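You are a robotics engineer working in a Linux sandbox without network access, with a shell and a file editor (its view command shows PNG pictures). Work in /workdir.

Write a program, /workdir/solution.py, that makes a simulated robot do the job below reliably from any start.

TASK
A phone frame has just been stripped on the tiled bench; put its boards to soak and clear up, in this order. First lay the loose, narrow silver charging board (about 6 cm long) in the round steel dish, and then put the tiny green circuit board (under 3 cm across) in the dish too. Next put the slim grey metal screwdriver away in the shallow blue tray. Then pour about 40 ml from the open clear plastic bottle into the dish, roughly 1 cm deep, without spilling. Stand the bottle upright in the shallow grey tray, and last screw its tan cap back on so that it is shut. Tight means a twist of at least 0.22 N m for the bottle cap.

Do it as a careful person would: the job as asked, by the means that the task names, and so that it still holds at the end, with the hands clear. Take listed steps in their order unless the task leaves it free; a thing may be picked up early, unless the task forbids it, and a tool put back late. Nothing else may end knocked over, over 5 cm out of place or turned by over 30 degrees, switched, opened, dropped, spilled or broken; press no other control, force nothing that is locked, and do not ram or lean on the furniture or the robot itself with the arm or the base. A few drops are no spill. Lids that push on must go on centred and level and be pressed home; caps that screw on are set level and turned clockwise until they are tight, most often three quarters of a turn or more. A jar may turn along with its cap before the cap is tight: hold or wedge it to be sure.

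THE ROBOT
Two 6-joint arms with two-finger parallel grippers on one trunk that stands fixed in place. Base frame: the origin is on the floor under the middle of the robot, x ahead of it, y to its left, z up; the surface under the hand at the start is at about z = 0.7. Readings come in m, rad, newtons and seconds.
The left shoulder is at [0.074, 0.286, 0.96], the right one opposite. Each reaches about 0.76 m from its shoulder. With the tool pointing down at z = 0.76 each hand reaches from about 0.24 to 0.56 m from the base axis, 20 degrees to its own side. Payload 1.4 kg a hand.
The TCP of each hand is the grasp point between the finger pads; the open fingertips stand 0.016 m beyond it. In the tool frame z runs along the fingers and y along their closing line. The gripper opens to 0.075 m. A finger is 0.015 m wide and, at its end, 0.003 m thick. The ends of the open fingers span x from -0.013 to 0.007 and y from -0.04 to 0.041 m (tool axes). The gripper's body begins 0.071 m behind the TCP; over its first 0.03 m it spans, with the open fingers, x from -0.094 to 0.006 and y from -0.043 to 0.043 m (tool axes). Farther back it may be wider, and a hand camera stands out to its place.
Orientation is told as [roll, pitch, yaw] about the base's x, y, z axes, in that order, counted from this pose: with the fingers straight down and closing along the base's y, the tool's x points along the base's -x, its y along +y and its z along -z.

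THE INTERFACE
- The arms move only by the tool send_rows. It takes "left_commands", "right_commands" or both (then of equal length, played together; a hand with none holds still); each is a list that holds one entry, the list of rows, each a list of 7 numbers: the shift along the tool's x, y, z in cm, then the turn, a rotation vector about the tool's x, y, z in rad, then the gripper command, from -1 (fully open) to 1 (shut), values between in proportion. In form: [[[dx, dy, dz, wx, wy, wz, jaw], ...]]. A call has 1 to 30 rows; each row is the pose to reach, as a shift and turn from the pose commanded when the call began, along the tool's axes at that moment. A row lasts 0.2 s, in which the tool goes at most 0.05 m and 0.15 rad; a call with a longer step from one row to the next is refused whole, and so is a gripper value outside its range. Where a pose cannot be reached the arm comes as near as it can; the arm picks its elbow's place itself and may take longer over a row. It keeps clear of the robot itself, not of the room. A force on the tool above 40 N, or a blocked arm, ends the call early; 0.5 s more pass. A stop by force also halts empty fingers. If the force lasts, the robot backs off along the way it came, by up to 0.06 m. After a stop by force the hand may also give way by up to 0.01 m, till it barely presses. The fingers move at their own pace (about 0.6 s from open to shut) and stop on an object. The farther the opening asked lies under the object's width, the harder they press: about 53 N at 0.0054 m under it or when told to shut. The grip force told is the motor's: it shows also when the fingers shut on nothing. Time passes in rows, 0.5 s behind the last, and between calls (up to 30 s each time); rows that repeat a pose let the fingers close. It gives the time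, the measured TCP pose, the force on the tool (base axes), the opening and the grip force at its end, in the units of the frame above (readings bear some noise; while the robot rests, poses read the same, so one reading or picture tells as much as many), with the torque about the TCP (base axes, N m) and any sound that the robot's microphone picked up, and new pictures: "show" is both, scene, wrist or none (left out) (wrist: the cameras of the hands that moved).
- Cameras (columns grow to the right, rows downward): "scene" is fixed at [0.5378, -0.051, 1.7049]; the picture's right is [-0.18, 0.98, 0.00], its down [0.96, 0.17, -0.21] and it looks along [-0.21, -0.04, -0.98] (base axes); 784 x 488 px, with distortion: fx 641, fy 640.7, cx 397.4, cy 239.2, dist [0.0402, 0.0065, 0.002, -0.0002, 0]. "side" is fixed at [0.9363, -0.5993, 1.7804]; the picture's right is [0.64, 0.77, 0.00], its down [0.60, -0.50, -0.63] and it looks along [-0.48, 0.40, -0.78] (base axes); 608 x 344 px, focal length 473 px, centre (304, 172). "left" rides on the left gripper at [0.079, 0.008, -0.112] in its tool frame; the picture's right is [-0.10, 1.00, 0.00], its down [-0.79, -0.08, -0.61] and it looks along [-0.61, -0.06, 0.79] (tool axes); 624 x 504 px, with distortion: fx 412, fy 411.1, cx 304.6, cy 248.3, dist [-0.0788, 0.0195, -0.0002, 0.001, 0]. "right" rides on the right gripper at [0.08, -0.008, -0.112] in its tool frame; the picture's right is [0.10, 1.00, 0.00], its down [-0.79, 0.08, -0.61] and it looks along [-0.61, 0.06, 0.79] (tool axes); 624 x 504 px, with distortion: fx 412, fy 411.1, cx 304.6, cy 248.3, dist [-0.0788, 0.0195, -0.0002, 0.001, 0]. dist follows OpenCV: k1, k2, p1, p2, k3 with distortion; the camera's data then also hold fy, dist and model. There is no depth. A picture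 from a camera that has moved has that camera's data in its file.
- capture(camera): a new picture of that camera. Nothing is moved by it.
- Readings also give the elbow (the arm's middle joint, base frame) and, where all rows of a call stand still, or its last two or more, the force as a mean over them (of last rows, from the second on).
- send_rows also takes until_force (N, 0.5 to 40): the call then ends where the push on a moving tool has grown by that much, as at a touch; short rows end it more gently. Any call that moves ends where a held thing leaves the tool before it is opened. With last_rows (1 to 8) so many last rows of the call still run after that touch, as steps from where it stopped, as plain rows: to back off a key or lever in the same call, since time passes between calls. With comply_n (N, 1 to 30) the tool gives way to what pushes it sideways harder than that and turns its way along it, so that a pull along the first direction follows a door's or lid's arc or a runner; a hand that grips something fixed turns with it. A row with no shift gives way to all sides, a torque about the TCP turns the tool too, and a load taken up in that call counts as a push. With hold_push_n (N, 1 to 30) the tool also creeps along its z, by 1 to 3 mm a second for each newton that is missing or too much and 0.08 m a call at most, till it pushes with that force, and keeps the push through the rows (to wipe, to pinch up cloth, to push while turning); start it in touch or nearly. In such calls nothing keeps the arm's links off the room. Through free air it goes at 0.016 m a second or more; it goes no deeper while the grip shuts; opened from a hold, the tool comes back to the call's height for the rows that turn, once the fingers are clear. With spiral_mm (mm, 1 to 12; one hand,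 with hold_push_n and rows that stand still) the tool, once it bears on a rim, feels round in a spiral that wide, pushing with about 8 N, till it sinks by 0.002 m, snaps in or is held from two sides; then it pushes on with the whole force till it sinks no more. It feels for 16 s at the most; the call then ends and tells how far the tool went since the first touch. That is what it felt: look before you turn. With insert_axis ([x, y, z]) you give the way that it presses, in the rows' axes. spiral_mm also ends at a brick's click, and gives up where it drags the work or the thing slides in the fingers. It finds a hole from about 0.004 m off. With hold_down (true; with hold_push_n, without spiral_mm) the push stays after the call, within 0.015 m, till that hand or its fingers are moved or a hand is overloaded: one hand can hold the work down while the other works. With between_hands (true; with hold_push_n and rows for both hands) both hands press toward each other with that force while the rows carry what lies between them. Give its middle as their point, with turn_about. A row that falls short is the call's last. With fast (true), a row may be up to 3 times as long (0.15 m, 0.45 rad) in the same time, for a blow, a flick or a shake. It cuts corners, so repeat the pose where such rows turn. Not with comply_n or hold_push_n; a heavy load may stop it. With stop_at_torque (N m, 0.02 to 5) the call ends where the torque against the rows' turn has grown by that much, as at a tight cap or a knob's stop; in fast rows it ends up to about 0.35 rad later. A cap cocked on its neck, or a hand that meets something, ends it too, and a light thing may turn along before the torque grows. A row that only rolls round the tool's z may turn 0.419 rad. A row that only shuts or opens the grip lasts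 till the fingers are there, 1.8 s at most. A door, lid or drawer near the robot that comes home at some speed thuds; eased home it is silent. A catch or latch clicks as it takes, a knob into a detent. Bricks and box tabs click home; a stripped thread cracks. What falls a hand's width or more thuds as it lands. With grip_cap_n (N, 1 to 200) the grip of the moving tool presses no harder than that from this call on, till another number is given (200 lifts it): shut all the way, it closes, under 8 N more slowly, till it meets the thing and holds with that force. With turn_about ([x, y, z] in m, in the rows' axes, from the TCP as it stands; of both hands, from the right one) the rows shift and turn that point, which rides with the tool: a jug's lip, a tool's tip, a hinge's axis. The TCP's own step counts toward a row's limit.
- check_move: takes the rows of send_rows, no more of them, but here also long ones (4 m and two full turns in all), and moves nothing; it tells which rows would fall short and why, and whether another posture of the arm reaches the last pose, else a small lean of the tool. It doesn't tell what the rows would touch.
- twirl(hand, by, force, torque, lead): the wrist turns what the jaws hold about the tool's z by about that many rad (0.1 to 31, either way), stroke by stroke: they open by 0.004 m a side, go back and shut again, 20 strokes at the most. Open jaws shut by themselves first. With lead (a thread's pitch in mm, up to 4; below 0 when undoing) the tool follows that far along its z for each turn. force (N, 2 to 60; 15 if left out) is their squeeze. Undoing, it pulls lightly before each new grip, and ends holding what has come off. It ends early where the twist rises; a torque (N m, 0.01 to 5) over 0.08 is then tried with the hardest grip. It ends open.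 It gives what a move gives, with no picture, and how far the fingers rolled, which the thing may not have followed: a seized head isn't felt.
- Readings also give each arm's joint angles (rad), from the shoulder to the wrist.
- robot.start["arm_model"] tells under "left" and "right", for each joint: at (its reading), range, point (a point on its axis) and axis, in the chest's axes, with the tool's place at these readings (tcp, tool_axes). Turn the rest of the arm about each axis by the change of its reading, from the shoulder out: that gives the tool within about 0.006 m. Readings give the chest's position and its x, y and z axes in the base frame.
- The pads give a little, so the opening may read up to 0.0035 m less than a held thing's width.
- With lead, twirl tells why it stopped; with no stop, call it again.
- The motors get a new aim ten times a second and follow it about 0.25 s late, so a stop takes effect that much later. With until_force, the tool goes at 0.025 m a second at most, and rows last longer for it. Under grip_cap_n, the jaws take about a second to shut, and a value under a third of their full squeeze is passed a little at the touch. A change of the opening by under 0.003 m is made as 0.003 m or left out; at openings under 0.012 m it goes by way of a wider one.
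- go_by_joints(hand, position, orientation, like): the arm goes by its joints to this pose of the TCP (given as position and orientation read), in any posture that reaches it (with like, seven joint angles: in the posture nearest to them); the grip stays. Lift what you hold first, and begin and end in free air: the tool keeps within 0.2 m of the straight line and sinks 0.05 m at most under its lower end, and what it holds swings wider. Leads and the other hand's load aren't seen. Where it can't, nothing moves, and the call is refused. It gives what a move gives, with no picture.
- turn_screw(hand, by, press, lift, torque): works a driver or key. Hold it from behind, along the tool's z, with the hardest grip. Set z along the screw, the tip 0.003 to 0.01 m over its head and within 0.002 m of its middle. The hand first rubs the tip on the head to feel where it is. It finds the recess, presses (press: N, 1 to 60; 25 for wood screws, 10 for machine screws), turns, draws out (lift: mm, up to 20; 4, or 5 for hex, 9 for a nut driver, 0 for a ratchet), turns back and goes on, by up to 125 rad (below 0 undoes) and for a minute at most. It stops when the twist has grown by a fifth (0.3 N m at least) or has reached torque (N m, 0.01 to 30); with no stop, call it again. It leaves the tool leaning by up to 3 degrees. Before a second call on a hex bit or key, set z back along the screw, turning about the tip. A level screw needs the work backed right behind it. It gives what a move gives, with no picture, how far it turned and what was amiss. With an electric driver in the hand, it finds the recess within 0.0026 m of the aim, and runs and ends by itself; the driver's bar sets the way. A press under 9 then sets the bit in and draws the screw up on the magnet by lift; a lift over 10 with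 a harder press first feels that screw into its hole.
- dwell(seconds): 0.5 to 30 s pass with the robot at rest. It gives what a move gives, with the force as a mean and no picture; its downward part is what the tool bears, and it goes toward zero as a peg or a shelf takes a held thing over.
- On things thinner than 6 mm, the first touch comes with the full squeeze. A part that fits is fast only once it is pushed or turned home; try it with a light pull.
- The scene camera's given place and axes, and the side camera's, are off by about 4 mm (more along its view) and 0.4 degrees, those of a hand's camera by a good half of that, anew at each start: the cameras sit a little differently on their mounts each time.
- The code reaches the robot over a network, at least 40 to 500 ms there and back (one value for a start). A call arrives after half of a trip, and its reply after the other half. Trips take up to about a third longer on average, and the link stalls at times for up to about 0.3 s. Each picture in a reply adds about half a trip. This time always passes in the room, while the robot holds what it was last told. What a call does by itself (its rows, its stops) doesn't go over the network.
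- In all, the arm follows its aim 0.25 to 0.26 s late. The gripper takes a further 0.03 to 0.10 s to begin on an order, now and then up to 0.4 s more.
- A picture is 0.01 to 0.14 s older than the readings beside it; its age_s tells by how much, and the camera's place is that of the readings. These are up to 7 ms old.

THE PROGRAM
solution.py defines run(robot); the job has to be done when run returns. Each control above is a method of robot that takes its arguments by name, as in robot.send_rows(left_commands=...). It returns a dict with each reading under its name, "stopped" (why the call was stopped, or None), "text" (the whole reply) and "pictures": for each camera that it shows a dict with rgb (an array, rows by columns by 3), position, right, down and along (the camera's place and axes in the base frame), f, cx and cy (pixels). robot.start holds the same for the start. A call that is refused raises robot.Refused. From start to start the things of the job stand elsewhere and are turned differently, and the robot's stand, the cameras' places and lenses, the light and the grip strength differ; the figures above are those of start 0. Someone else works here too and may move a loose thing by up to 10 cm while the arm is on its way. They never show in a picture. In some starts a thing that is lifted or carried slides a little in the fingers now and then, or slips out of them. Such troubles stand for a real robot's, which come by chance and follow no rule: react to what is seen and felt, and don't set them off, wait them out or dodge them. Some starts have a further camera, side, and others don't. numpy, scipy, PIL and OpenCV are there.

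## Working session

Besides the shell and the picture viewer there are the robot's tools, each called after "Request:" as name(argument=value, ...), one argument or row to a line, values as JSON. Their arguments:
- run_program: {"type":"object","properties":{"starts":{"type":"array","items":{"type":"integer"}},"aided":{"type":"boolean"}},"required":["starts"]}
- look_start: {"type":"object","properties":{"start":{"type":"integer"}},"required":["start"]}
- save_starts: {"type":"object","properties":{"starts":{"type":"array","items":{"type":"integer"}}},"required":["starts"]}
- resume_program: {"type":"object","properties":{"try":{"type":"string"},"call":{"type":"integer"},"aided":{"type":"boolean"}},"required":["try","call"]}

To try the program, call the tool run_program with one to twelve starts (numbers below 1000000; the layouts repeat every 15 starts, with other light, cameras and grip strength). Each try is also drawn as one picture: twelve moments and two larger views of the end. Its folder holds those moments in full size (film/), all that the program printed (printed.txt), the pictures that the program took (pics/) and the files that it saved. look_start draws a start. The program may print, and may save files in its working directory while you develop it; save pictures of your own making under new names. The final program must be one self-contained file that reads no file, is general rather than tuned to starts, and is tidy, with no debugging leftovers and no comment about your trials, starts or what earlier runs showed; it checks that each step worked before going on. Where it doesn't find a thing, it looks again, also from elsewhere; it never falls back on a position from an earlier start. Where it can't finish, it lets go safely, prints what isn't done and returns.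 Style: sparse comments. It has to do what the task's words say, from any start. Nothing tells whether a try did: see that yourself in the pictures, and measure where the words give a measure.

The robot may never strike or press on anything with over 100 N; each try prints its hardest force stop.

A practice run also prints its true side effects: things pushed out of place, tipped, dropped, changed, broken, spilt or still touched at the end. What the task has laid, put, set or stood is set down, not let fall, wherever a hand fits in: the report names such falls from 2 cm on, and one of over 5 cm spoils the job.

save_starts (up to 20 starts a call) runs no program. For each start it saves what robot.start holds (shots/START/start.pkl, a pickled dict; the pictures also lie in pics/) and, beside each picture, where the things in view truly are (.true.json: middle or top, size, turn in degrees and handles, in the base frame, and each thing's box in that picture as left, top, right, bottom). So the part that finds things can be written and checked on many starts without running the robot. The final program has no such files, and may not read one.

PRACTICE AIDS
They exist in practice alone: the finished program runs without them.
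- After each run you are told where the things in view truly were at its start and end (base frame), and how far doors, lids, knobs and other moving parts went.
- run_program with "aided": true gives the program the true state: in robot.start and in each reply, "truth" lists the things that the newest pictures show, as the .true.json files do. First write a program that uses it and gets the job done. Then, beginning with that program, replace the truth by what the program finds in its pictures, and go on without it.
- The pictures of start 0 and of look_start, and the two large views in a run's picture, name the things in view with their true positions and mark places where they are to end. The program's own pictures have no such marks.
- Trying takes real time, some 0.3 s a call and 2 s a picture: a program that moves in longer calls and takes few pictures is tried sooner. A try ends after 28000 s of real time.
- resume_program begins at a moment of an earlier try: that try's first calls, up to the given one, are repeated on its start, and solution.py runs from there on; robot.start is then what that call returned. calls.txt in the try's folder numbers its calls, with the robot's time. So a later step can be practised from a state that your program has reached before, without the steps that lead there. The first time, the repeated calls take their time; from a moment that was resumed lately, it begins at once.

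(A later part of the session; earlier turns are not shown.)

```bash
cd /workdir/dev; cat p_plan.py p_eyes.py p_pour.py
```

```text
@functools.cache
def hand_balls(width):
    """Balls (x, y, z, radius) that cover the hand, in the tool's frame."""
    balls = [(0.079, 0, -0.112, 0.027), (0.035, 0, -0.125, 0.025)] + [(-0.044, 0, z, 0.04) for z in (-0.13, -0.18, -0.23)]
    balls += [(x, y, -0.083, 0.017) for x in np.linspace(-0.083, -0.005, 4) for y in np.linspace(-0.045, 0.045, 4)]
    for z, r in ((0.0145, 0.0015), (0.005, 0.002), (-0.005, 0.003), (-0.016, 0.004), (-0.03, 0.007), (-0.048, 0.01)):
        spine = np.linspace(0.76 * z - 0.016 + r, 0.0065 - r, 3)
        balls += [(x, side * (width / 2 + r), z, r) for x in spine for side in (-1, 1)]
    balls += [(x, side * (width / 2 + 0.012), -0.062, 0.013) for x in np.linspace(-0.08, -0.005, 5) for side in (-1, 1)]
    return np.array(balls)


def balls_of(arm):
    return np.vstack([hand_balls(round(arm.width, 3)), *([arm.hold.balls] if arm.hold else [])])


def bulk(arm, q, balls):
    """Centres and radii of the hand's balls and of those that cover the arm, for any stack of postures."""
    p, R, _, P = arm.forward(q + arm.error(q))
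    links = np.linspace(P[..., 1:4, :], P[..., 2:5, :], 8, axis=-2).reshape(q.shape[:-1] + (24, 3))
    return np.concatenate([p[..., None, :] + balls[:, :3] @ flip(R), links], -2) + arm.shift, np.r_[balls[:, 3], [0.04] * 24]


class Hold:
    """A thing in the hand, with its frame given in the tool's."""

    def __init__(self, thing, p, R):
        self.thing, self.name, self.taken, shape = thing, thing.name, (p, R), thing.shape
        yaw = thing.pose[2] if shape.period else bearing(R[:, 1]) - np.pi / 2
        self.foot, self.axes = (thing.foot - p) @ R, R.T @ turn_about(UP, yaw)
        rings = np.vstack([shape.points[::4] + UP * z for z in np.linspace(0, shape.top, int(shape.top / 0.025) + 1)])
        if self.name == "screwdriver":
            # Pictures tell least about where along its length it lies.
            rings[:, 0] *= 1.4
        self.balls = np.c_[self.foot + rings @ self.axes.T, np.zeros(len(rings))]

    def tool(self, foot, axes):
        R = axes @ self.axes.T
        return foot - R @ self.foot, R


# Centre, half size and corner radius of the robot's crossbar and shoulders, and of what bounds its work space, from the bench's front.
BODY = [((0, 0, 0.833), (0.166, 0.6, 0.027), 0), *[((0.06, y, 0.9), (0.065, 0.065, 0.135), 0.065) for y in (-0.3, 0.3)]]
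BOUNDS = [((0.96, 0, 1.23), (0.5, 1, 0.3), 0), ((0.3, 1.03, 1), (1, 0.5, 1), 0)]
AREA = np.array([[0.17, -0.48], [0.78, 0.56]])
HOVER = UP * 0.05
GAZE = np.array([-0.37, 0, 0.93])


class Room:
    """Where the things are, and how the arms get round them."""

    def __init__(self, robot):
        self.robot, self.arms = robot, [Arm(robot, hand) for hand in HANDS]
        self.things, self.parked, self.claims = {}, set(), {}
        self.berth, self.front = 0.04, AREA[0, 0]
        self.random = np.random.default_rng(0)

    def other(self, arm):
        return self.arms[arm is self.arms[0]]

    def distance_to(self, arm, points, postures=None):
        """How far the points are from the arm, its hand and its load, wherever it is or is about to be."""
        centres, radii = bulk(arm, np.array(postures or [arm.q, *self.claims.get(arm, [])]), balls_of(arm))
        gaps, nearest = KDTree(centres.reshape(-1, 3)).query(points)
        return gaps - radii[nearest % len(radii)]

    def gaps(self, arm, q, balls, skip=(), sink=0.0):
        """The gap between the balls and each obstacle; fingers and load may come nearer to the bench by sink."""
        centres, as_read = (p[..., None, :] + balls[:, :3] @ flip(R) for p, R in (arm.pose(q), arm.forward(q)[:2]))
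        gaps = [centres[..., 2] - BENCH + sink * (balls[:, 3] < 0.012)]
        gaps += [prism(as_read - centre, *size) for centre, *size in BODY]
        gaps += [prism(centres - [self.front, 0, 0] - centre, *size) for centre, *size in BOUNDS]
        gaps += [thing.distance(centres) for name, thing in self.things.items() if name not in skip]
        return (np.array(gaps) - balls[:, 3]).min(-1)

    def gap_between_arms(self, arm, q, balls):
        centres, radii = bulk(arm, q, balls)
        return (self.distance_to(self.other(arm), centres) - radii).min(-1) - 0.025

    def strain(self, arm, p, R, balls, skip=(), shifts=(0 * HOVER, HOVER / 2, HOVER)):
        """A cost for each pose and its shifts that grows without bound near a joint's limit or an obstacle."""
        joints, margins = zip(*[arm.reach(p + shift, R) for shift in shifts])
        margin, gap = np.min(margins, 0) - 0.02, np.zeros(len(p))
        if margin.max() > 0:
            gap[margin > 0] = np.min([self.gaps(arm, q[margin > 0], balls, skip, 0.03) for q in joints], (0, 1))
        return np.where(gap > 0, 0.04 / (abs(margin) + 0.01) + 0.004 / (abs(gap) + 0.0005), np.inf)

    def route(self, arm, goal, skip=()):
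        """Two waypoints that lead clear of everything; a load stays low, near upright and over the bench."""
        balls, best = balls_of(arm), np.linspace(arm.q, goal, 4)
        for spread in (0, 0.15, 0.4, 0.25, 0.1, *[0.8, 0.4, 0.2, 0.1, 0.05] * 3):
            noise = self.random.normal(size=(50 if spread else 1, 4, 6)) * np.array([[0], [1], [1], [0]])
            ways = best + noise * np.linspace(0, spread, len(noise))[:, None, None]
            q = np.linspace(ways[:, :-1], ways[:, 1:], 12, axis=2).reshape(len(ways), -1, 6)
            p, R = arm.pose(q)
            gaps = self.gaps(arm, q, balls, skip)
            if self.other(arm) not in self.parked:
                gaps = np.r_[gaps, [self.gap_between_arms(arm, q, balls)]]
            wanted = np.min([gaps[..., [end]] + 0.3 * norm(p - p[:, [end]], axis=2) for end in (0, -1)], 0).clip(max=self.berth)
            lack = np.maximum(wanted - gaps, 0).max((0, 2)) + np.maximum(min(0.04, arm.slack(best).min()) - arm.slack(ways).min(1), 0)
            cost = 200 * lack + norm(np.diff(ways, axis=1), axis=2).sum(1)
            if arm.hold:
                upright, ahead = (R @ arm.hold.axes)[..., 2, 2], p[..., 0]
                cost += 10 * p[..., 2].mean(1)
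                for value, slack in ((upright, 0.1), (ahead, 0)):
                    cost += 30 * np.maximum(value[:, [0, -1]].min(1) - slack - value.min(1), 0)
            best, lack = ways[cost.argmin()], lack[cost.argmin()]
            if lack < 0.001 and spread < 0.2:
                break
        if lack > self.berth / 2:
            raise Trouble(f"there is no clear way for the {arm.hand} arm")
        return best[1:]

    def go(self, arm, p, R, skip=()):
        if not self.claims:
            self.park([self.other(arm)])
        self.parked.discard(arm)
        arm.glide(self.route(arm, arm.solve(p, R), skip), 0.6 if arm.hold else 1)

    def park(self, arms):
        self.claims = {}
        for arm in sorted(arms, key=lambda arm: bool(arm.hold)):
            if arm not in self.parked:
                lean = np.arccos(-arm.hold.axes[2, 2]) if arm.hold else 0.0
                p = arm.base + [0.16 + 0.24 * np.sin(lean), 0.13 * np.sign(arm.base[1]), 0.97]
                arm.glide(self.route(arm, arm.solve(p, tool_axes(0.0, lean))), 0.6 if arm.hold else 1)
                self.parked.add(arm)

    def lookouts(self, arm, points, nearest=0.2):
        """Random clear poses of the hand, and which of the points its camera sees from each."""
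        aims, spread = self.random.choice(points, 1500), self.random.uniform
        yaw, (roll, side, lean) = bearing(aims - arm.base), rad(spread([-90, -20, -25], [90, 20, 55], (len(aims), 3))).T
        R = turn(heading(yaw) * side[:, None]) @ turn(heading(yaw - np.pi / 2) * lean[:, None]) @ tool_axes(yaw + roll)
        p = aims - R @ arm.eye - R @ GAZE * spread(nearest, 0.38, (len(aims), 1))
        q, margin = arm.reach(p, R)
        good = (margin > 0.12) & (self.gaps(arm, q, hand_balls(FULL_OPENING)).min(0) > self.berth + 0.01)
        p, R = p[good], R[good]
        x, y, z = np.moveaxis((points - (p + R @ arm.eye)[:, None]) @ R @ arm.lens, 2, 0)
        return p, R, (abs(x) < 0.65 * z) & (y > -0.52 * z) & (y < 0.12 * z) & (z < 0.45)


LANDMARKS = ("blue tray", "grey tray", "phone", "dish")


class Eyes(Room):
    """Finds the things, and learns from them how the arms truly stand."""

    def __init__(self, robot):
        super().__init__(robot)
        self.scene = self.latest = self.before = None
        self.lifted, self.released, self.finished, self.doubts = set(), set(), set(), []

    def shoot(self, arm):
        return HandView(self.robot.capture(camera=arm.hand)["pictures"][arm.hand], arm)

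    def overhead(self):
        view = View(self.robot.capture(camera="scene")["pictures"]["scene"])
        view.noise[:] = self.scene.noise if self.scene else 0
        view.place()
        for arm in self.arms:
            view.hide(*bulk(arm, arm.q, balls_of(arm)))
        return view

    def detect(self, view, name, old=None, least=-0.3):
        """The thing at its best fit in the view, favouring its old place; None if nothing fits."""
        low, high = old.pose[:2] + [[-0.13], [0.13]] if old and view.arm else AREA
        larger = [self.things[other] for other in itertools.takewhile(name.__ne__, SHAPES) if other in self.things]
        scores, poses = view.scores(name, low, high, view.without(larger), self.front)
        if old:
            scores += 0.4 * np.exp(-(norm(poses[:, :2] - old.pose[:2], axis=1) / 0.03) ** 2)
        if name in GRIPS:
            scores[np.min([norm(poses[:, :2] - arm.base[:2], axis=1) for arm in self.arms], 0) > 0.58] = -9
        for doubted in self.doubts:
            scores -= 0.7 * (doubted.name == name and not view.arm) * (norm(poses[:, :2] - doubted.pose[:2], axis=1) < 0.025)
        return Thing(name, poses[scores.argmax()]) if scores.max() > least else None

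    def survey(self):
        """Clear the overhead camera's sight and bring all things' places up to date."""
        self.park(self.arms)
        view = self.latest = self.overhead()
        if not self.scene:
            self.front = view.bench_front()
        for name in SHAPES:
            if name in self.finished or any(arm.hold and arm.hold.name == name for arm in self.arms):
                continue
            old = self.things.pop(name, None)
            if new := self.detect(view, name, old):
                if name in LANDMARKS:
                    refine([view], new, (4, 3, 2))
                self.things[name] = old if old and norm(new.foot - old.foot) < 0.004 else new

    def find(self, name):
        """Search with the free hands' cameras, from high up, for what the overhead one does not show."""
        x, y = grid(*(np.arange(low, high, 0.025) for low, high in AREA.T))
        unseen = np.c_[x, y, 0 * x + BENCH][x > self.front]
        for arm in [arm for arm in self.arms for _ in range(8) if not arm.hold]:
            if name in self.things or not len(unseen):
                break
            p, R, seen = self.lookouts(arm, unseen, 0.28)
            counts = seen.sum(1) * (p[:, 2] > BENCH + 0.18)
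            if counts.max(initial=0) > 8:
                self.go(arm, p[counts.argmax()], R[counts.argmax()])
                view = self.shoot(arm)
                if found := self.detect(view, name, least=0.1):
                    self.things[name] = found
                view.free = cv2.erode(view.free, np.ones((61, 61)))
                unseen = unseen[~(seen[counts.argmax()] & view.shows(view.project(unseen)))]
        if name not in self.things:
            raise Trouble(f"the {name} is not to be seen")

    def need(self, *names):
        self.survey()
        for name in names:
            self.find(name)

    def calibrate(self):
        """Picture the large things from very different postures and fit each arm's faults to them."""
        self.scene = None
        self.survey()
        self.scene, marks = self.latest, [self.things[name] for name in LANDMARKS if name in self.things]
        if len(marks) < 2:
            raise Trouble("too few things are in sight to check the arms against")
        points, views = np.vstack([mark.carry(mark.shape.points) for mark in marks]), [self.scene]
        match_things(self.scene, marks, 2.5)
        for arm in self.arms:
            self.berth, own, first = 0.04, [], HandView(self.robot.start["pictures"][arm.hand], arm)
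            self.park([self.other(arm)])
            for count in range(12):
                p, R, seen = self.lookouts(arm, points, 0.3 if len(own) < 3 else 0.18)
                q = arm.reach(p, R)[0]
                novelty = np.min([norm((q - view.q) * [1.5, 1.5, 1.5, 1, 1, 0.6], axis=1) for view in own] or [1], 0)
                k = (novelty * np.minimum(seen.sum(1), 110 if own else 400)).argmax()
                self.go(arm, p[k], R[k])
                view = self.shoot(arm)
                fit_mount(arm, [view, first, *own])
                if self.register(view, marks, rad(3 if own else 8)):
                    own.append(view)
                    for slack in (10, 0.1):
                        view.spread = view.spread * slack
                        adjust(views + own, marks, self.arms, scale=1 if slack > 1 else 0.5)
                self.berth = 0.04 if len(own) < 3 else 0.02
                if len(own) == 8:
                    break
            if len(own) < 5:
                raise Trouble(f"the {arm.hand} hand's camera does not agree with the overhead one")
            views += own
            for _ in range(2):
                for view in views:
                    match_things(view, marks, 2.5)
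                adjust(views, marks, self.arms)
        self.berth, self.front = 0.015, self.scene.bench_front()
        return True

    @staticmethod
    def register(view, marks, span):
        aim_roughly(view, marks, span)
        spread, view.spread = view.spread, np.repeat([0.015, 0.06], 3)
        for reach in (12, 8, 5, 3):
            match_things(view, marks, reach)
            adjust([view], [], scale=reach / 5)
        view.spread, (count, share) = spread, agreement(view)
        return count > 40 and share > 0.5

    def look(self, arm, name):
        """Find a thing again from close by, as the hand sees it."""
        view, old = self.shoot(arm), self.things.pop(name)
        new = self.detect(view, name, old)
        if not new:
            self.doubts.append(old)
            raise Trouble(f"the {name} is not where it was seen")
        refine([view], new, (6, 4, 2.5))
        self.things[name] = new
        return new


LIP = np.array([0.012, 0, 0.156])
TILTS, LIP_HEIGHTS = rad([60, 75, 85, 95, 105, 118]), [0.135, 0.095, 0.074, 0.066, 0.064, 0.064]
ROLLS = rad([100, 50, 0, -50, -100])
BACK_OFF = 0.09
DOSE, ML_PER_M = 40, 4700
ML_PER_DEGREE = rad([96, 100, 104, 108, 118]), [12, 9, 5.5, 3.5, 1.5]
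DEPTHS = np.arange(-24, 88) * 0.00025


def depth_in(before, after, known):
    """The liquid's depth, from two unrolled pictures of the dish's far wall and its depth in the first.

    Refraction lifts the floor's edge, which tells the depth roughly; the top of the bluer band tells it closely."""
    old, new = (np.gradient(np.exp(wall[..., 0]), axis=0)[12:] for wall in (before, after))
    lift = np.argmax([(old[:36] * new[k:k + 36]).sum() / norm(new[k:k + 36]) for k in range(24)])
    rough = known + (DEPTHS[lift] - DEPTHS[0]) / 0.37
    steps = np.correlate(np.median((after - before)[..., 1], 1), np.repeat([0.1, -0.1], 10), "same") * (DEPTHS < 0.018)
    top = DEPTHS[steps > 0.028].max(initial=0)
    if top < known + 0.002:
        return rough
    close = DEPTHS[(steps * (DEPTHS > top - 0.0025)).argmax()]
    return close + 0.3 * np.clip(rough - close, -0.002, 0.002)


class Pourer(Tidier):
    """Pours with one hand while the other hand's camera watches the level."""

    def __init__(self, robot):
        super().__init__(robot)
        self.poured, self.tilt, self.viewpoints = 0, rad(88), []

    def tilted(self, hold, tilt, toward, spin):
        """The tool's pose that keeps the bottle's lip over the dish."""
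        frame = turn_about(UP, toward) @ turn_about([0, 1.0, 0], tilt)
        lip = self.things["dish"].foot + UP * np.interp(tilt, TILTS, LIP_HEIGHTS) - heading(toward) * 0.008
        return hold.tool(lip - frame @ LIP, frame @ turn_about(UP, spin))

    def choose_pour(self, arm, hold):
        toward, spin = grid(rad(np.arange(0, 360, 10)), rad(np.arange(-100, 101, 10)))
        balls = np.vstack([hand_balls(0.07), hold.balls])
        cost = 0.4 * abs(spin)
        for tilt in TILTS:
            shifts = [0, CARRY] if tilt == TILTS[0] else [0]
            cost += self.strain(arm, *self.tilted(hold, tilt, toward, spin), balls, ["bottle"], shifts) / len(TILTS)
        return cost.min(), toward[cost.argmin()], spin[cost.argmin()]

    def capping_strain(self, arm, feet):
        return np.mean([self.strain(arm, feet + UP * LIP[2], tool_axes(bearing(feet - arm.base) + roll), hand_balls(0.04), ["bottle", "cap"])
                        for roll in ROLLS], 0)

    def choose_stand(self, arm, hold):
        """Where in the grey tray the bottle can be stood, let go of, and capped from above."""
        x, y = grid(np.linspace(-0.04, 0.04, 5), [-0.01, 0, 0.01])
        feet = self.things["grey tray"].carry(np.c_[x, y, 0 * x + FLOORS["grey tray"]])
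        spot, yaw = grid(range(len(x)), rad(np.arange(0, 360, 10)))
        p, R = hold.tool(feet[spot], turn_about(UP, yaw))
        cost = (5 * abs(x) + 20 * abs(y) + 2 * np.min([self.capping_strain(each, feet) for each in self.arms], 0))[spot]
        cost += self.strain(arm, p, R, hand_balls(FULL_OPENING), ["bottle"], [0, CARRY, -R[:, :, 2] * BACK_OFF])
        return cost.min(), p[cost.argmin()], R[cost.argmin()]

    def choose_clasp(self, bottle):
        """The arm and tool pose for taking the bottle by its sides."""
        least, best = np.inf, None
        for arm, lean, height in itertools.product(self.arms, rad([58, 65]), (0.075, 0.085)):
            yaw = bearing(bottle.foot - arm.base) + rad(np.arange(-60, 61, 5))
            p, R = np.tile(bottle.foot + UP * height, (len(yaw), 1)), tool_axes(yaw, lean)
            cost = self.strain(arm, p, R, hand_balls(FULL_OPENING), ["bottle"], [0, UP * 0.015, -R[:, :, 2] * BACK_OFF])
            k = (cost + 0.3 * norm(arm.reach(p, R)[0] - arm.q, axis=1) + 0.3 * abs(yaw - yaw.mean())).argmin()
            if cost[k] < least:
                hold = Hold(bottle, p[k], R[k])
                total = cost[k] + self.choose_pour(arm, hold)[0] + self.choose_stand(arm, hold)[0]
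                least, best = (total, (arm, p[k], R[k])) if total < least else (least, best)
        if not best:
            raise Trouble("no hand can get at the bottle")
        return best

    def look_at_bottle(self, views, span):
        """Fit the bottle's outline from first guesses up to span round its last place."""
        old, shifts = self.things["bottle"], np.arange(-span, span + 1e-6, 0.01)
        guesses = [old.shifted([x, y, 0]) for x in shifts for y in shifts]
        counts = [refine(views, guess, (12, 6, 2.5), 0.002) for guess in guesses]
        if max(counts) < 35 * (len(views) + 1):
            self.doubts.append(old)
            raise Trouble("the bottle is not where it was seen")
        found = guesses[np.argmax(counts)]
        self.things["bottle"] = old.shifted(found.pose - old.pose)
        return found.foot

    def look_across(self, view):
        """Correct the bottle's place only across the line of sight."""
        bottle, seen = self.things["bottle"], copy.copy(self.things["bottle"])
        refine([view], seen, (12, 6, 2.5), 0.002)
        across = heading(bearing(bottle.foot - view.t) + np.pi / 2)
        bottle.pose = bottle.pose + across * np.clip((seen.foot - bottle.foot) @ across, -0.006, 0.006)

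    def clasp(self, arm, p, R, just_seen=False):
        """Close in on the bottle by sight, since it only just fits between the fingers."""
        arm.jaw, back, grasp = -1.0, -R[:, 2] * BACK_OFF, p - self.things["bottle"].foot
        self.go(arm, p + back, R)
        for share, span in ((1, 0.03), (0.7, 0.01)):
            arm.line(p + back * share, R)
            if just_seen:
                self.look_across(self.shoot(arm))
            else:
                self.look_at_bottle([self.shoot(arm)], span)
            p = self.things["bottle"].foot + grasp
            arm.line(p + back * share, R)
        arm.settle(p + back * 0.6, R, 0.0006)
        arm.line(p, R, step=0.005)
        arm.grip(0, rows=4, grip_cap_n=200)
        if not 0.06 < arm.width < 0.072:
            raise Trouble("the bottle is not between the fingers")

    def unclasp(self, arm):
        arm.grip(FULL_OPENING)
        p, R = arm.pose()
        arm.line(p - R[:, 2] * BACK_OFF, R, step=0.006)

    def take_bottle(self):
        self.need("bottle", "dish", "grey tray")
        arm, p, R = self.choose_clasp(self.things["bottle"])
        self.clasp(arm, p, R)
        p, R = arm.pose()
        arm.hold = Hold(self.things.pop("bottle"), p, R)
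        arm.line(p + UP * 0.015, R, step=0.004)
        arm.line(p + UP * 0.015 - R[:, 2] * BACK_OFF / 2, R, step=0.008)
        return arm

    def choose_watch(self, arm, pourer):
        """A pose from which the free hand sees the dish's far wall, low enough for the liquid to show."""
        dish = self.things["dish"]
        yaw, roll, slope, distance = grid(rad(np.arange(0, 360, 15)), rad(np.arange(-90, 91, 30)), rad([30, 35, 42]), [0.22, 0.26, 0.3, 0.34, 0.38])
        sight = heading(yaw) * np.cos(slope)[:, None] - UP * np.sin(slope)[:, None]
        R = turn(sight * roll[:, None]) @ tool_axes(yaw, np.arccos(-GAZE[0]) - slope)
        eyes = dish.foot + UP * 0.02 - sight * distance[:, None]
        p = eyes - R @ arm.eye
        cost = self.strain(arm, p, R, hand_balls(FULL_OPENING), shifts=[0]) + 6 * distance + 2 * slope + 0.1 * abs(roll)
        free = np.isfinite(cost)
        apart = self.gap_between_arms(arm, arm.reach(p[free], R[free])[0], hand_balls(FULL_OPENING))
        cost[free] += np.where(apart > 0, 0.003 / (abs(apart) + 0.0005), np.inf)
        rays = np.linspace(dish.foot + UP * 0.012 + heading(yaw + np.array([[-0.7], [0], [0.7]])) * 0.038, eyes, 30)
        gaps = [thing.distance(rays) for thing in self.things.values() if thing is not dish]
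        gaps.append(self.distance_to(pourer, rays, [pourer.q, self.claims[pourer][0]]) - 0.007)
        cost = np.where(np.min(gaps, (0, 1, 2)) > 0, cost + 0.1 / (p[:, 0] - 0.16).clip(1e-3), np.inf)
        k = cheapest(cost + sum(2 * (norm(eyes - tried, axis=1) < 0.07) for tried in self.viewpoints), "the free hand cannot watch the dish")
        self.viewpoints.append(eyes[k])
        return p[k], R[k]

    def sight_dish(self, arm):
        """A picture of the dish, and its place in it."""
        view, dish = self.shoot(arm), copy.copy(self.things["dish"])
        if refine([view], dish, (6, 4, 2.5), 0.003) < 45 or norm(dish.foot - self.things["dish"].foot) > 0.012:
            del self.things["dish"]
            raise Trouble("the dish is not under the bottle")
        return view, dish

    def prepare_pour(self, arm):
        """Bring both hands into place, so far apart that the robot will not halt them with the bottle tilted."""
        watcher = self.other(arm)
        cost, *way = self.choose_pour(arm, arm.hold)
        cheapest(cost, "the dish is out of the bottle's reach")
        poses = [self.tilted(arm.hold, tilt, *way) for tilt in TILTS]
        self.go(arm, poses[0][0] + CARRY, poses[0][1])
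        self.claims, watcher.jaw = {arm: [arm.solve(*pose) for pose in poses]}, -1.0
        self.go(watcher, *self.choose_watch(watcher, arm))
        nearer = watcher.pose()[0] - self.sight_dish(watcher)[1].foot
        if arm.is_hindered([arm.solve(p + nearer / norm(nearer) * 0.015, R) for p, R in poses]):
            raise Trouble("the hands are too close together at the dish")
        arm.line(*poses[0], step=0.008)
        return way

    def gauge(self, arm, first, dish, known):
        """The still liquid's depth; first is the hand's picture of the dish at the known depth."""
        z, around = np.meshgrid(DEPTHS + FLOORS["dish"], np.linspace(-0.7, 0.7, 70), indexing="ij")
        wall = dish.foot + heading(bearing(dish.foot - first.t) + around) * (0.0368 + 0.18 * z)[..., None] + UP * z[..., None]
        depths = [self.poured / ML_PER_M]
        while len(depths) < 2 or len(depths) < 6 and abs(depths[-1] - depths[-2]) > 0.0007:
            self.robot.dwell(seconds=1.5)
            view, seen = self.shoot(arm), copy.copy(dish)
            # A resting arm creeps.
            view.t, view.R = first.t + view.given[0] - first.given[0], view.given[1] @ first.given[1].T @ first.R
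            if refine([view], seen, (6, 4, 2.5)) < 30 or norm(seen.foot - dish.foot) > 0.006:
                raise Trouble("the dish is no longer under the bottle")
            depths.append(depth_in(first.sample(first.project(wall)), view.sample(view.project(wall)), known))
        return np.median(depths[1:][-3:]) if len(depths) == 6 else depths[-1]

    def pour(self):
        """Let out a little at a time, tilting back in between, since only still liquid shows its level."""
        arm = self.holder() or self.take_bottle()
        if "dish" not in self.things:
            self.need("dish")
        way, watcher = self.prepare_pour(arm), self.other(arm)
        (first, dish), known = self.sight_dish(watcher), self.poured / ML_PER_M
        for _ in range(16):
            if self.poured > DOSE - 2.5 or self.tilt >= TILTS[-1]:
                break
            tilt = min(self.tilt + rad(min(24, DOSE - self.poured) / np.interp(self.tilt, *ML_PER_DEGREE)), TILTS[-1])
            path = [arm.solve(*self.tilted(arm.hold, each, *way)) for each in tilt - (tilt - TILTS[0]) * np.linspace(1, 0, 26) ** 2]
            try:
                arm.follow(path)
                self.tilt = tilt
                self.robot.dwell(seconds=3)
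                arm.follow(path[::-2] + path[:1])
            except Stopped:
                arm.glide(path[:1], 0.6)
                if not arm.holds:
                    raise
            self.poured = self.gauge(watcher, first, dish, known) * ML_PER_M
        p, R = self.tilted(arm.hold, TILTS[0], *way)
        arm.line(p + CARRY, R, step=0.008)
        self.claims = {}
        if self.poured < 0.8 * DOSE:
            print(f"Not done in full: only about {self.poured:.0f} ml came out of the bottle.")
        return True

    def stand(self):
        arm = self.holder() or self.take_bottle()
        for _ in range(2):
            cost, p, R = self.choose_stand(arm, arm.hold)
            cheapest(cost, "the grey tray is out of the bottle's reach")
            self.go(arm, p + CARRY, R)
            view, tray = self.overhead(), self.things["grey tray"].foot[:2]
            scores, poses = view.scores("grey tray", tray - 0.11, tray + 0.11, view.free)
            if norm(poses[scores.argmax(), :2] - tray) < 0.012:
                break
            self.need("grey tray")
        else:
            self.go(arm, p + CARRY, R)
        arm.line(p + UP * 0.015, R, step=0.008)
        arm.settle(p + UP * 0.015, R)
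        arm.line(p, R, step=0.003, push=2)
        (p, R), hold, arm.hold = arm.pose(), arm.hold, None
        self.things["bottle"] = Thing("bottle", (p + R @ hold.foot) * [1, 1, 0], BENCH + FLOORS["grey tray"])
        self.unclasp(arm)
        self.look_at_bottle([self.shoot(arm)], 0.01)
        self.finished.add("bottle")
        return True
```

```bash
cd /workdir/dev; cat p_world.py; cat xrun.py y5.py; cat t79.py; cat nt.sh sr.sh ed.py
```

```text
def prism(points, half, corner=0.0, wall=0.0):
    """Signed distance to a centred upright box with rounded corners, hollow if it has a wall."""
    corner = min(corner, *half[:2])
    x, y, z = np.moveaxis(abs(points) - half + [corner, corner, 0], -1, 0)
    side = np.hypot(np.maximum(x, 0), np.maximum(y, 0)) + np.minimum(np.maximum(x, y), 0) - corner
    side = abs(side + wall / 2) - wall / 2 if wall else side
    return np.hypot(np.maximum(side, 0), np.maximum(z, 0)) + np.minimum(np.maximum(side, z), 0)


def flanks(profile, eye):
    """The outline of an upright body of revolution as seen from eye, and its tangents."""
    r, _, z = gaussian_filter1d(along(profile, 800)[0], 5, axis=0, mode="nearest").T
    slope = np.gradient(r) / np.gradient(z)
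    cos = (r - (z - eye[2]) * slope) / np.hypot(*eye[:2])
    r, z, slope, cos = np.array([r, z, slope, cos])[:, np.logical_and.accumulate(abs(cos) < 0.95)]
    points, tangents = [np.zeros((0, 3))], [np.zeros((0, 3))]
    for side in (-1, 1) if len(r) > 1 else ():
        out = heading(bearing(eye) + side * np.arccos(cos))
        line = out * r[:, None] + UP * z[:, None]
        even = KDTree(line).query(along(line, 70)[0])[1]
        points.append(line[even])
        tangents.append(np.cross(out - UP * slope[:, None], line - eye)[even])
    return np.vstack(points), np.vstack(tangents)


class Thing:
    def __init__(self, name, pose, floor=BENCH):
        self.name, self.shape, self.pose, self.floor = name, SHAPES[name], np.array(pose, float), floor
        self.capped = False

    @property
    def foot(self):
        return np.r_[self.pose[:2], self.floor]

    def shifted(self, shift):
        other = copy.copy(self)
        other.pose = self.pose + shift
        return other

    def distance(self, points):
        shape = self.shape
        local = (points - self.foot) @ turn_about(UP, self.pose[2])
        return prism(local, [*shape.outline.max(0), shape.top], 0.01 if shape.period else shape.radius, shape.wall)

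    def carry(self, points):
        return points @ turn_about(UP, self.pose[2]).T + self.foot

    def edge(self, eye):
        """The outline seen from eye, in the thing's own frame, and its tangents in the room."""
        shape, M = self.shape, turn_about(UP, self.pose[2])
        if self.name == "bottle":
            points, tangents = flanks(BOTTLE, eye - self.foot)
            if self.capped:
                rim, way = along(np.c_[disc(0.016), np.full(36, 0.159)], 90)
                points, tangents = np.vstack([points, rim]), np.vstack([tangents, way])
            return points @ M, tangents
        points = shape.points + UP * shape.height
        if shape.taper is not None:
            wall = shape.normals - UP * shape.taper / shape.height
            faces = (((eye - self.foot) @ M - points) * wall).sum(1) > 0
            points = points - np.outer(faces, UP * shape.height) - faces[:, None] * shape.normals * shape.taper
        return points, shape.tangents @ M.T


def match_things(view, things, reach):
    view.matches = []
    for thing in things:
        points, tangents = thing.edge(view.t)
        if len(points):
            good, pixels, normals = view.match(thing.carry(points), tangents, reach)
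            view.matches += [(thing, points[good], pixels, normals)] if good.sum() >= 12 else []


def refine(views, thing, reaches, rise=1e-5):
    """Slide the thing, and lift it by about rise, till its outline lies on edges; tells how many points do."""
    moved, pull = np.zeros(4), np.array([0.02, 0.02, rise, 0.3]) ** -2.0
    for reach in np.repeat(reaches, 2):
        rows = [np.zeros((0, 5))]
        for view in views:
            match_things(view, [thing], reach)
            for _, points, *seen in view.matches:
                miss, gain = view.misfit(thing.carry(points), *seen)
                rows.append(np.c_[miss, gain, np.cross(thing.carry(points) - thing.foot, gain)[:, 2]])
        miss, J = np.vstack(rows)[:, 0], np.vstack(rows)[:, 1:]
        weight = 0.25 / ((reach / 5) ** 2 + miss ** 2)
        step = np.linalg.solve(np.diag(pull) + J.T * weight @ J, -pull * moved - J.T @ (weight * miss))
        moved, thing.pose, thing.floor = moved + step, thing.pose + step[[0, 1, 3]], thing.floor + step[2]
    return (abs(miss) < 1).sum()


def agreement(view):
    """How many matched edge points of the view the model explains, and their share."""
    misses = [view.misfit(thing.carry(points), *seen)[0] for thing, points, *seen in view.matches]
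    close = abs(np.concatenate(misses + [[9]])) < 1
    return close.sum(), close.mean()


def fit_mount(arm, views):
    """Move the hand's camera till the fingers lie where its pictures, laid over each other, show them."""
    arm.eye, view = arm.told_eye, copy.copy(views[0])
    view.image, view.free = np.mean([each.image for each in views], 0), np.ones_like(view.free)
    edges = [along(finger(FINGER_EDGE, side, view.width)[::side], 50) for side in (-1, 1)]
    points, tangents = (np.vstack(part) @ view.axes.T for part in zip(*edges))
    for reach in (16, 16, 12, 8, 5, 3, 3):
        view.place()
        good, pixels, normals = view.match(view.tcp + points, tangents, reach, np.array([1.0, 0, 0]))
        miss, gain = view.misfit(view.tcp + points[good], pixels, normals)
        weight = 1 / np.hypot(miss, reach / 2)
        arm.eye = arm.eye + np.linalg.lstsq(gain * weight[:, None], miss * weight, rcond=None)[0] @ view.axes
    for each in views:
        each.place()


def aim_roughly(view, things, span):
    """Turn the view's camera, by up to span, so that the things' outlines fall on edges."""
    edges = [thing.edge(view.t) for thing in things]
    points = np.vstack([thing.carry(edge[0]) for thing, edge in zip(things, edges)])
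    way = view.slopes(points, np.vstack([edge[1] for edge in edges])) @ [1, 1j]
    slope = cv2.Sobel(view.image, -1, 1, 0) + 1j * cv2.Sobel(view.image, -1, 0, 1)
    edge = (slope ** 2).sum(2)
    edge = edge / (abs(edge) + max(25 * np.median(abs(edge)), 0.03)) * view.free
    edge = cv2.GaussianBlur(np.float32(np.dstack([edge.real, edge.imag])), (0, 0), 2.5)
    edge[[0, -1]], edge[:, [0, -1]] = 0, 0
    facing, best = -np.conj(way / (abs(way) + 1e-9)) ** 2, (-np.inf, None)
    tilts = np.array(list(itertools.product(np.arange(-span, span, rad(0.35)), repeat=2)))
    for roll in np.arange(-span, span + 1e-3, rad(1)):
        rolled = view.t + (points - view.t) @ turn(view.R[:, 2] * roll)
        flow = [view.slopes(rolled, np.cross(rolled - view.t, axis)) for axis in view.R.T[:2]]
        found = view.sample(view.project(rolled) + np.tensordot(tilts, flow, 1), edge)
        fit = found[..., 0] @ facing.real - found[..., 1] @ facing.imag
        best = max(best, (fit.max(), tuple(view.R @ [*tilts[fit.argmax()], roll])))
    view.noise[3:] += best[1]
    view.place()


def adjust(views, things, arms=(), scale=0.5, rounds=3):
    """Fit the things' poses, the arms' faults and each view's own error to the matched edges."""
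    blocks = [(thing, thing.pose, thing.pose.copy(), np.array([0.02, 0.02, 0.3])) for thing in things]
    blocks += [(arm, arm.faults, arm.USUAL_FAULTS, arm.FAULT_SPREAD) for arm in arms] + [(view, view.noise, 0, view.spread) for view in views]
    ends = np.cumsum([len(block[1]) for block in blocks])
    columns = {id(block[0]): np.arange(end - len(block[1]), end) for block, end in zip(blocks, ends)}
    for _ in range(rounds):
        pull = np.concatenate([spread ** -2.0 for *_, spread in blocks])
        for view in views:
            pull[columns[id(view)]] /= 1 + np.mean((view.noise / view.spread) ** 2) / 4
        H, g = np.diag(pull), pull * np.concatenate([value - mean for _, value, mean, _ in blocks])
        for view in views:
            for thing, points, pixels, normals in view.matches:
                points = thing.carry(points)
                miss, gain = view.misfit(points, pixels, normals)
                camera = -np.hstack([gain, np.cross(points - view.t, gain)])
                parts = [(view, camera), (thing, np.c_[gain[:, :2], np.cross(points - thing.foot, gain)[:, 2]])]
                parts += [(view.arm, camera @ view.moves)] if view.arm else []
                at, J = (np.hstack(part) for part in zip(*[(columns[id(owner)], J) for owner, J in parts if id(owner) in columns]))
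                weight = 0.25 / (scale ** 2 + miss ** 2)
                H[np.ix_(at, at)] += J.T @ (J * weight[:, None])
                g[at] += J.T @ (weight * miss)
        step = np.linalg.solve(H, -g)
        for owner, value, *_ in blocks:
            value += step[columns[id(owner)]]
        for view in views:
            view.place()
    return H


import pickle, time, traceback
deg = np.degrees
np.set_printoptions(precision=4, suppress=True, linewidth=160)
NAMES = {'bottle': 'alcohol bottle', 'blue tray': 'blue board tray', 'grey tray': 'grey scrap tray', 'cap': 'bottle cap', 'charger': 'charging board', 'chip': 'small circuit board', 'screwdriver': 'grey precision screwdriver', 'dish': 'steel alcohol dish', 'phone': 'stripped phone frame', 'can': 'empty red can'}
class Logged:
    def __init__(s, robot):
        s._r = robot; s.start = robot.start; s.Refused = robot.Refused; s.n = 0; s.truth = {}; s.t = 0; s.log = []; s.views = []; s.note(robot.start)
    def note(s, o):
        s.t = o.get('t', s.t)
        for t in o.get('truth', []) or []: s.truth[t['name']] = dict(t, at=s.n)
    def __getattr__(s, name):
        def f(**k):
            o = getattr(s._r, name)(**k); s.n += 1; s.note(o); s.log.append((name, k, {a: b for a, b in o.items() if a != 'pictures'}))
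            extra = [l for l in o['text'].split('\n') if not l.startswith(('t:', 'left_', 'right_', 'chest', 'left joints', 'right joints', 'taken', 'stops so far'))]
            if o.get('stopped') or extra: say(s, name, o.get('stopped'), extra)
            if name == 'capture': s.last = o['pictures'][k['camera']]
            return o
        return f
    def true(s, n):
        t = s.truth.get(NAMES[n])
        return None if t is None else np.array([*t['centre'][:2], rad(t['yaw'] + 90 * (n == 'charger'))])
NOTES = open('notes.txt', 'w')
def say(r, *a): print('[%d %.0fs]' % (r.n, r.t), *a, file=NOTES, flush=True)
def miss(r, th):
    t = r.true(th.name)
    if t is None: return '%s %s' % (th.pose[:2].round(3), deg(th.pose[2]).round())
    per = th.shape.period
    return 'err %s %s' % (((th.pose[:2] - t[:2]) * 1e3).round(1), deg((th.pose[2] - t[2] + per / 2) % per - per / 2).round() if per else '')
def spy(J, r):
    def keep(view, tag):
        r.views.append(dict(n=r.n, tag=tag, label=r.__dict__.get('label'), time=r.t, view=view, png=cv2.imencode('.png', r.last['rgb'][..., ::-1])[1], pic={k: v for k, v in r.last.items() if k != 'rgb'}, truth={k: dict(v) for k, v in r.truth.items()}, things={k: (t.pose.copy(), t.floor) for k, t in J.things.items()}))
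    def wrapm(name, after):
        if not hasattr(J, name): return
        f = getattr(J, name)
        def g(*a, **k):
            o = f(*a, **k); after(o, *a, **k); return o
        setattr(J, name, g)
    wrapm('shoot', lambda v, arm: keep(v, arm.hand))
    wrapm('overhead', lambda v: keep(v, 'scene'))
    def surveyed(o):
        bad = [n + ' ' + (miss(r, J.things[n]) if n in J.things else 'MISSING') for n in SHAPES if n not in J.finished and (n not in J.things or r.true(n) is not None and norm(J.things[n].pose[:2] - r.true(n)[:2]) > .012)]
        if bad and r.n > 5: say(r, 'survey', bad)
    wrapm('survey', surveyed)
    wrapm('calibrate', lambda o: say(r, 'calib', *[deg(a.offset).round(1) for a in J.arms], 'eye', *[((a.eye - a.told_eye) * 1e3).round(1) for a in J.arms], 'noise', np.sort([norm(d['view'].noise[:3]) * 1e3 for d in r.views[1:]])[-3:].round(1), len(r.views) - 1, miss(r, J.things['dish'])))
    wrapm('look', lambda th, arm, name, *a, **k: say(r, 'look', arm.hand, name, miss(r, th)))
    wrapm('look_at_bottle', lambda f, views, span: say(r, 'bottle', miss(r, J.things['bottle']), 'dz %.1f' % ((f[2] - J.things['bottle'].floor) * 1e3)))
    wrapm('drag', lambda o, *a: say(r, 'dragged', a))
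    wrapm('pick', lambda arm, *a: arm and say(r, 'picked', arm.hold.name, 'w', arm.width, 'lean', deg(np.arcsin(-arm.pose()[1][2, 0])).round()))
    def lies(o, name, home):
        c = J.interior(home) - J.before; c = cv2.GaussianBlur(norm(c - np.median(c, (0, 1)), axis=2), (0, 0), 1.5)
        say(r, 'lies', name, o, 'mm2', (c > .12).sum(), 'seen', name in J.things, r.truth and tt(r, name))
    wrapm('lies_in', lies)
    _p = print
    globals()['print'] = lambda *a, **k: _p(*a, **k) if k else (_p(*a), say(r, '>>>', *a))
    return wrapm, keep
real_run = run
def save(r):
    out = []
    for d in r.views:
        v = d.pop('view'); v.place(); d.update(t=v.t, R=v.R, free=cv2.imencode('.png', v.free)[1], tcp=getattr(v, 'tcp', None), axes=getattr(v, 'axes', None), width=getattr(v, 'width', None)); out.append(d)
    pickle.dump(out, open('views.pkl', 'wb')); pickle.dump(r.log, open('calls.pkl', 'wb')); pickle.dump(r.start, open('start.pkl', 'wb'))
def run(robot):
    r = Logged(robot)
    try: main(r)
    except Exception: traceback.print_exc(file=__import__('sys').stdout)
    finally: save(r)
def tt(r, *names): return [(n, r.truth[NAMES[n]]['centre'], r.truth[NAMES[n]].get('tilt'), r.truth[NAMES[n]]['yaw']) for n in names if NAMES[n] in r.truth and r.truth[NAMES[n]]['at'] == r.n]
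def main(r):
    global Capper
    J = Capper(r); wrapm, keep = spy(J, r)
    def rel():
        c, b = r.truth[NAMES['cap']], r.truth[NAMES['bottle']]
        return 'cap-bottle', ((np.array(c['centre']) - b['centre']) * 1e3).round().tolist(), 'yaw b %s c-b %s' % (b['yaw'], (c['yaw'] - b['yaw']) % 360), 'tilts', c['tilt'], b['tilt']
    def shot(arm, label):
        r.label = label; v = J.shoot(arm); r.label = None; return v
    global depth_in
    _d = depth_in
    def depth_in(*a):
        o = _d(*a); say(r, 'depth %.1f' % (o * 1e3), 'tilt %.1f' % deg(J.tilt), 'ml %.0f' % (o * ML_PER_M)); return o
    _t = J.twist
    def twist(arm, centre, first, last, *a, **k):
        try: _t(arm, centre, first, last, *a, **k)
        finally:
            if k:
                txt = 'twist %.0f..%.0f at %.0f m %.2f z %.1f' % (deg(first), deg(last), deg(wrap(bearing(-arm.pose()[1][:, 0]) - bearing(centre - arm.base))), arm.value('moment')[2], (arm.pose()[0][2] - .016 - r.mouth[2]) * 1e3)
                if r.truth: J.overhead(); shot(arm, 'twist')
                say(r, txt, *(rel() if r.truth else ()))
    J.twist = twist
    wrapm('tighten', lambda o: r.truth and (J.overhead(), say(r, 'tight', o, *rel())))
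    wrapm('seat_cap', lambda o, arm: setattr(r, 'mouth', o) or r.truth and (shot(arm, 'seated'), say(r, 'seated', *rel(), (arm.hold.foot * 1e3).round(1))))
    wrapm('look_across', lambda o, v: say(r, 'across', miss(r, J.things['bottle'])))
    wrapm('stand', lambda o: say(r, 'stood', tt(r, 'bottle', 'grey tray')))
    def held(v, arm):
        t = arm.hold and r.truth.get(NAMES[arm.hold.name])
        if t and t['at'] == r.n:
            p, R = arm.pose(); c = p + R @ (arm.hold.foot + arm.hold.axes[:, 2] * SHAPES[arm.hold.name].top / 2); say(r, 'held', arm.hold.name, ((t['centre'] - c) * 1e3).round(), 'tilt', t['tilt'], 'vs %.0f' % deg(np.arccos((R @ arm.hold.axes)[2, 2].clip(-1, 1))))
    wrapm('shoot', held)
    Capper = lambda robot: J
    real_run(r)
from rp import *
import re
for d in sorted(glob.glob('/workdir/runs/05[2567]*')):
    r=Replay(os.path.basename(d)); A={h:Arm(r,h) for h in HANDS}
    m=re.search(r'calib \[(.*?)\] \[(.*?)\]',open(d+'/notes.txt').read())
    for h,g in zip(HANDS,m.groups()): A[h].offset[:]=rad(np.array(g.split(),float))
    I=[i for i,(n,k,o) in enumerate(r.C) if 'stop_at_torque' in k]
    if not I: continue
    i=I[0]; h='left' if 'left_commands' in r.C[i][1] else 'right'; a,b=A[h],A['left' if h=='right' else 'right']
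    for x in (a,b): x.read(r.C[i-1][2])
    p,R=a.pose(); rolls=rad(np.arange(105,-106,-7.5)); r0=wrap(bearing(-R[:,0])-bearing(p-a.base)); pb,Rb=b.pose()
    B=hand_balls(.0675); cb=pb+B[:,:3]@Rb.T; out=[]
    for w in (.05,):
        H=hand_balls(w); c=p+H[:,:3]@flip(tool_axes(bearing(p-a.base)+rolls)); G=(norm(c[:,:,None]-cb,axis=3)-H[:,3,None]-B[:,3]).min((1,2))
    k0=np.abs(rolls-r0).argmin()
    print(d[-12:],h,'first %.0f'%deg(r0),'lean %.0f z %.3f'%(deg(np.arccos(-Rb[2,2])),pb[2]),'dyaw %.0f'%deg(wrap(bearing(-R[:,0])-bearing(Rb[:,2]))),np.int32(np.round(G[k0:k0+22]*1e3)),len(I))
#!/bin/bash
for d in /workdir/runs/$1*; do echo == $(basename $d); cut -c1-${W:-170} $d/notes.txt | grep -v "MISSING'\]" | grep -v "depth 0.0" | sed 's/; the commanded pose.*//; s/send_rows stopped in//' | awk '{k=$0; sub(/^\[[^]]*\]/,"",k); if (k ~ /HELPED|survey/ && seen[k]++) next; print}' | grep -Ev "${X:-zzzz}"; done
#!/bin/bash
export MOVE=${MOVE-dish,bottle,cap,charger,chip,screwdriver,grey tray,blue tray}; m=$(( ($1+$2)/2 ))
(OMP_NUM_THREADS=1 timeout 570 python sim.py "range($1,$m)" > /tmp/s0.txt 2>&1 &  OMP_NUM_THREADS=1 timeout 570 python sim.py "range($m,$2)" > /tmp/s1.txt 2>&1; wait); cat /tmp/s0.txt /tmp/s1.txt | grep -v "{'drag [a-z]*': [12]} {}" | sed "s/ watch d//; s/slope//; s/'wayside': 1, //" | cut -c1-300; tail -qn1 /tmp/s0.txt /tmp/s1.txt | cut -c1-20
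def sub(f,a,b):
    s=open(f).read(); assert s.count(a)==1,(f,s.count(a),a); open(f,'w').write(s.replace(a,b))
def between(f,a,b,new):
    s=open(f).read(); i=s.index(a); j=s.index(b,i) if b else len(s); open(f,'w').write(s[:i]+new+s[j:])
```

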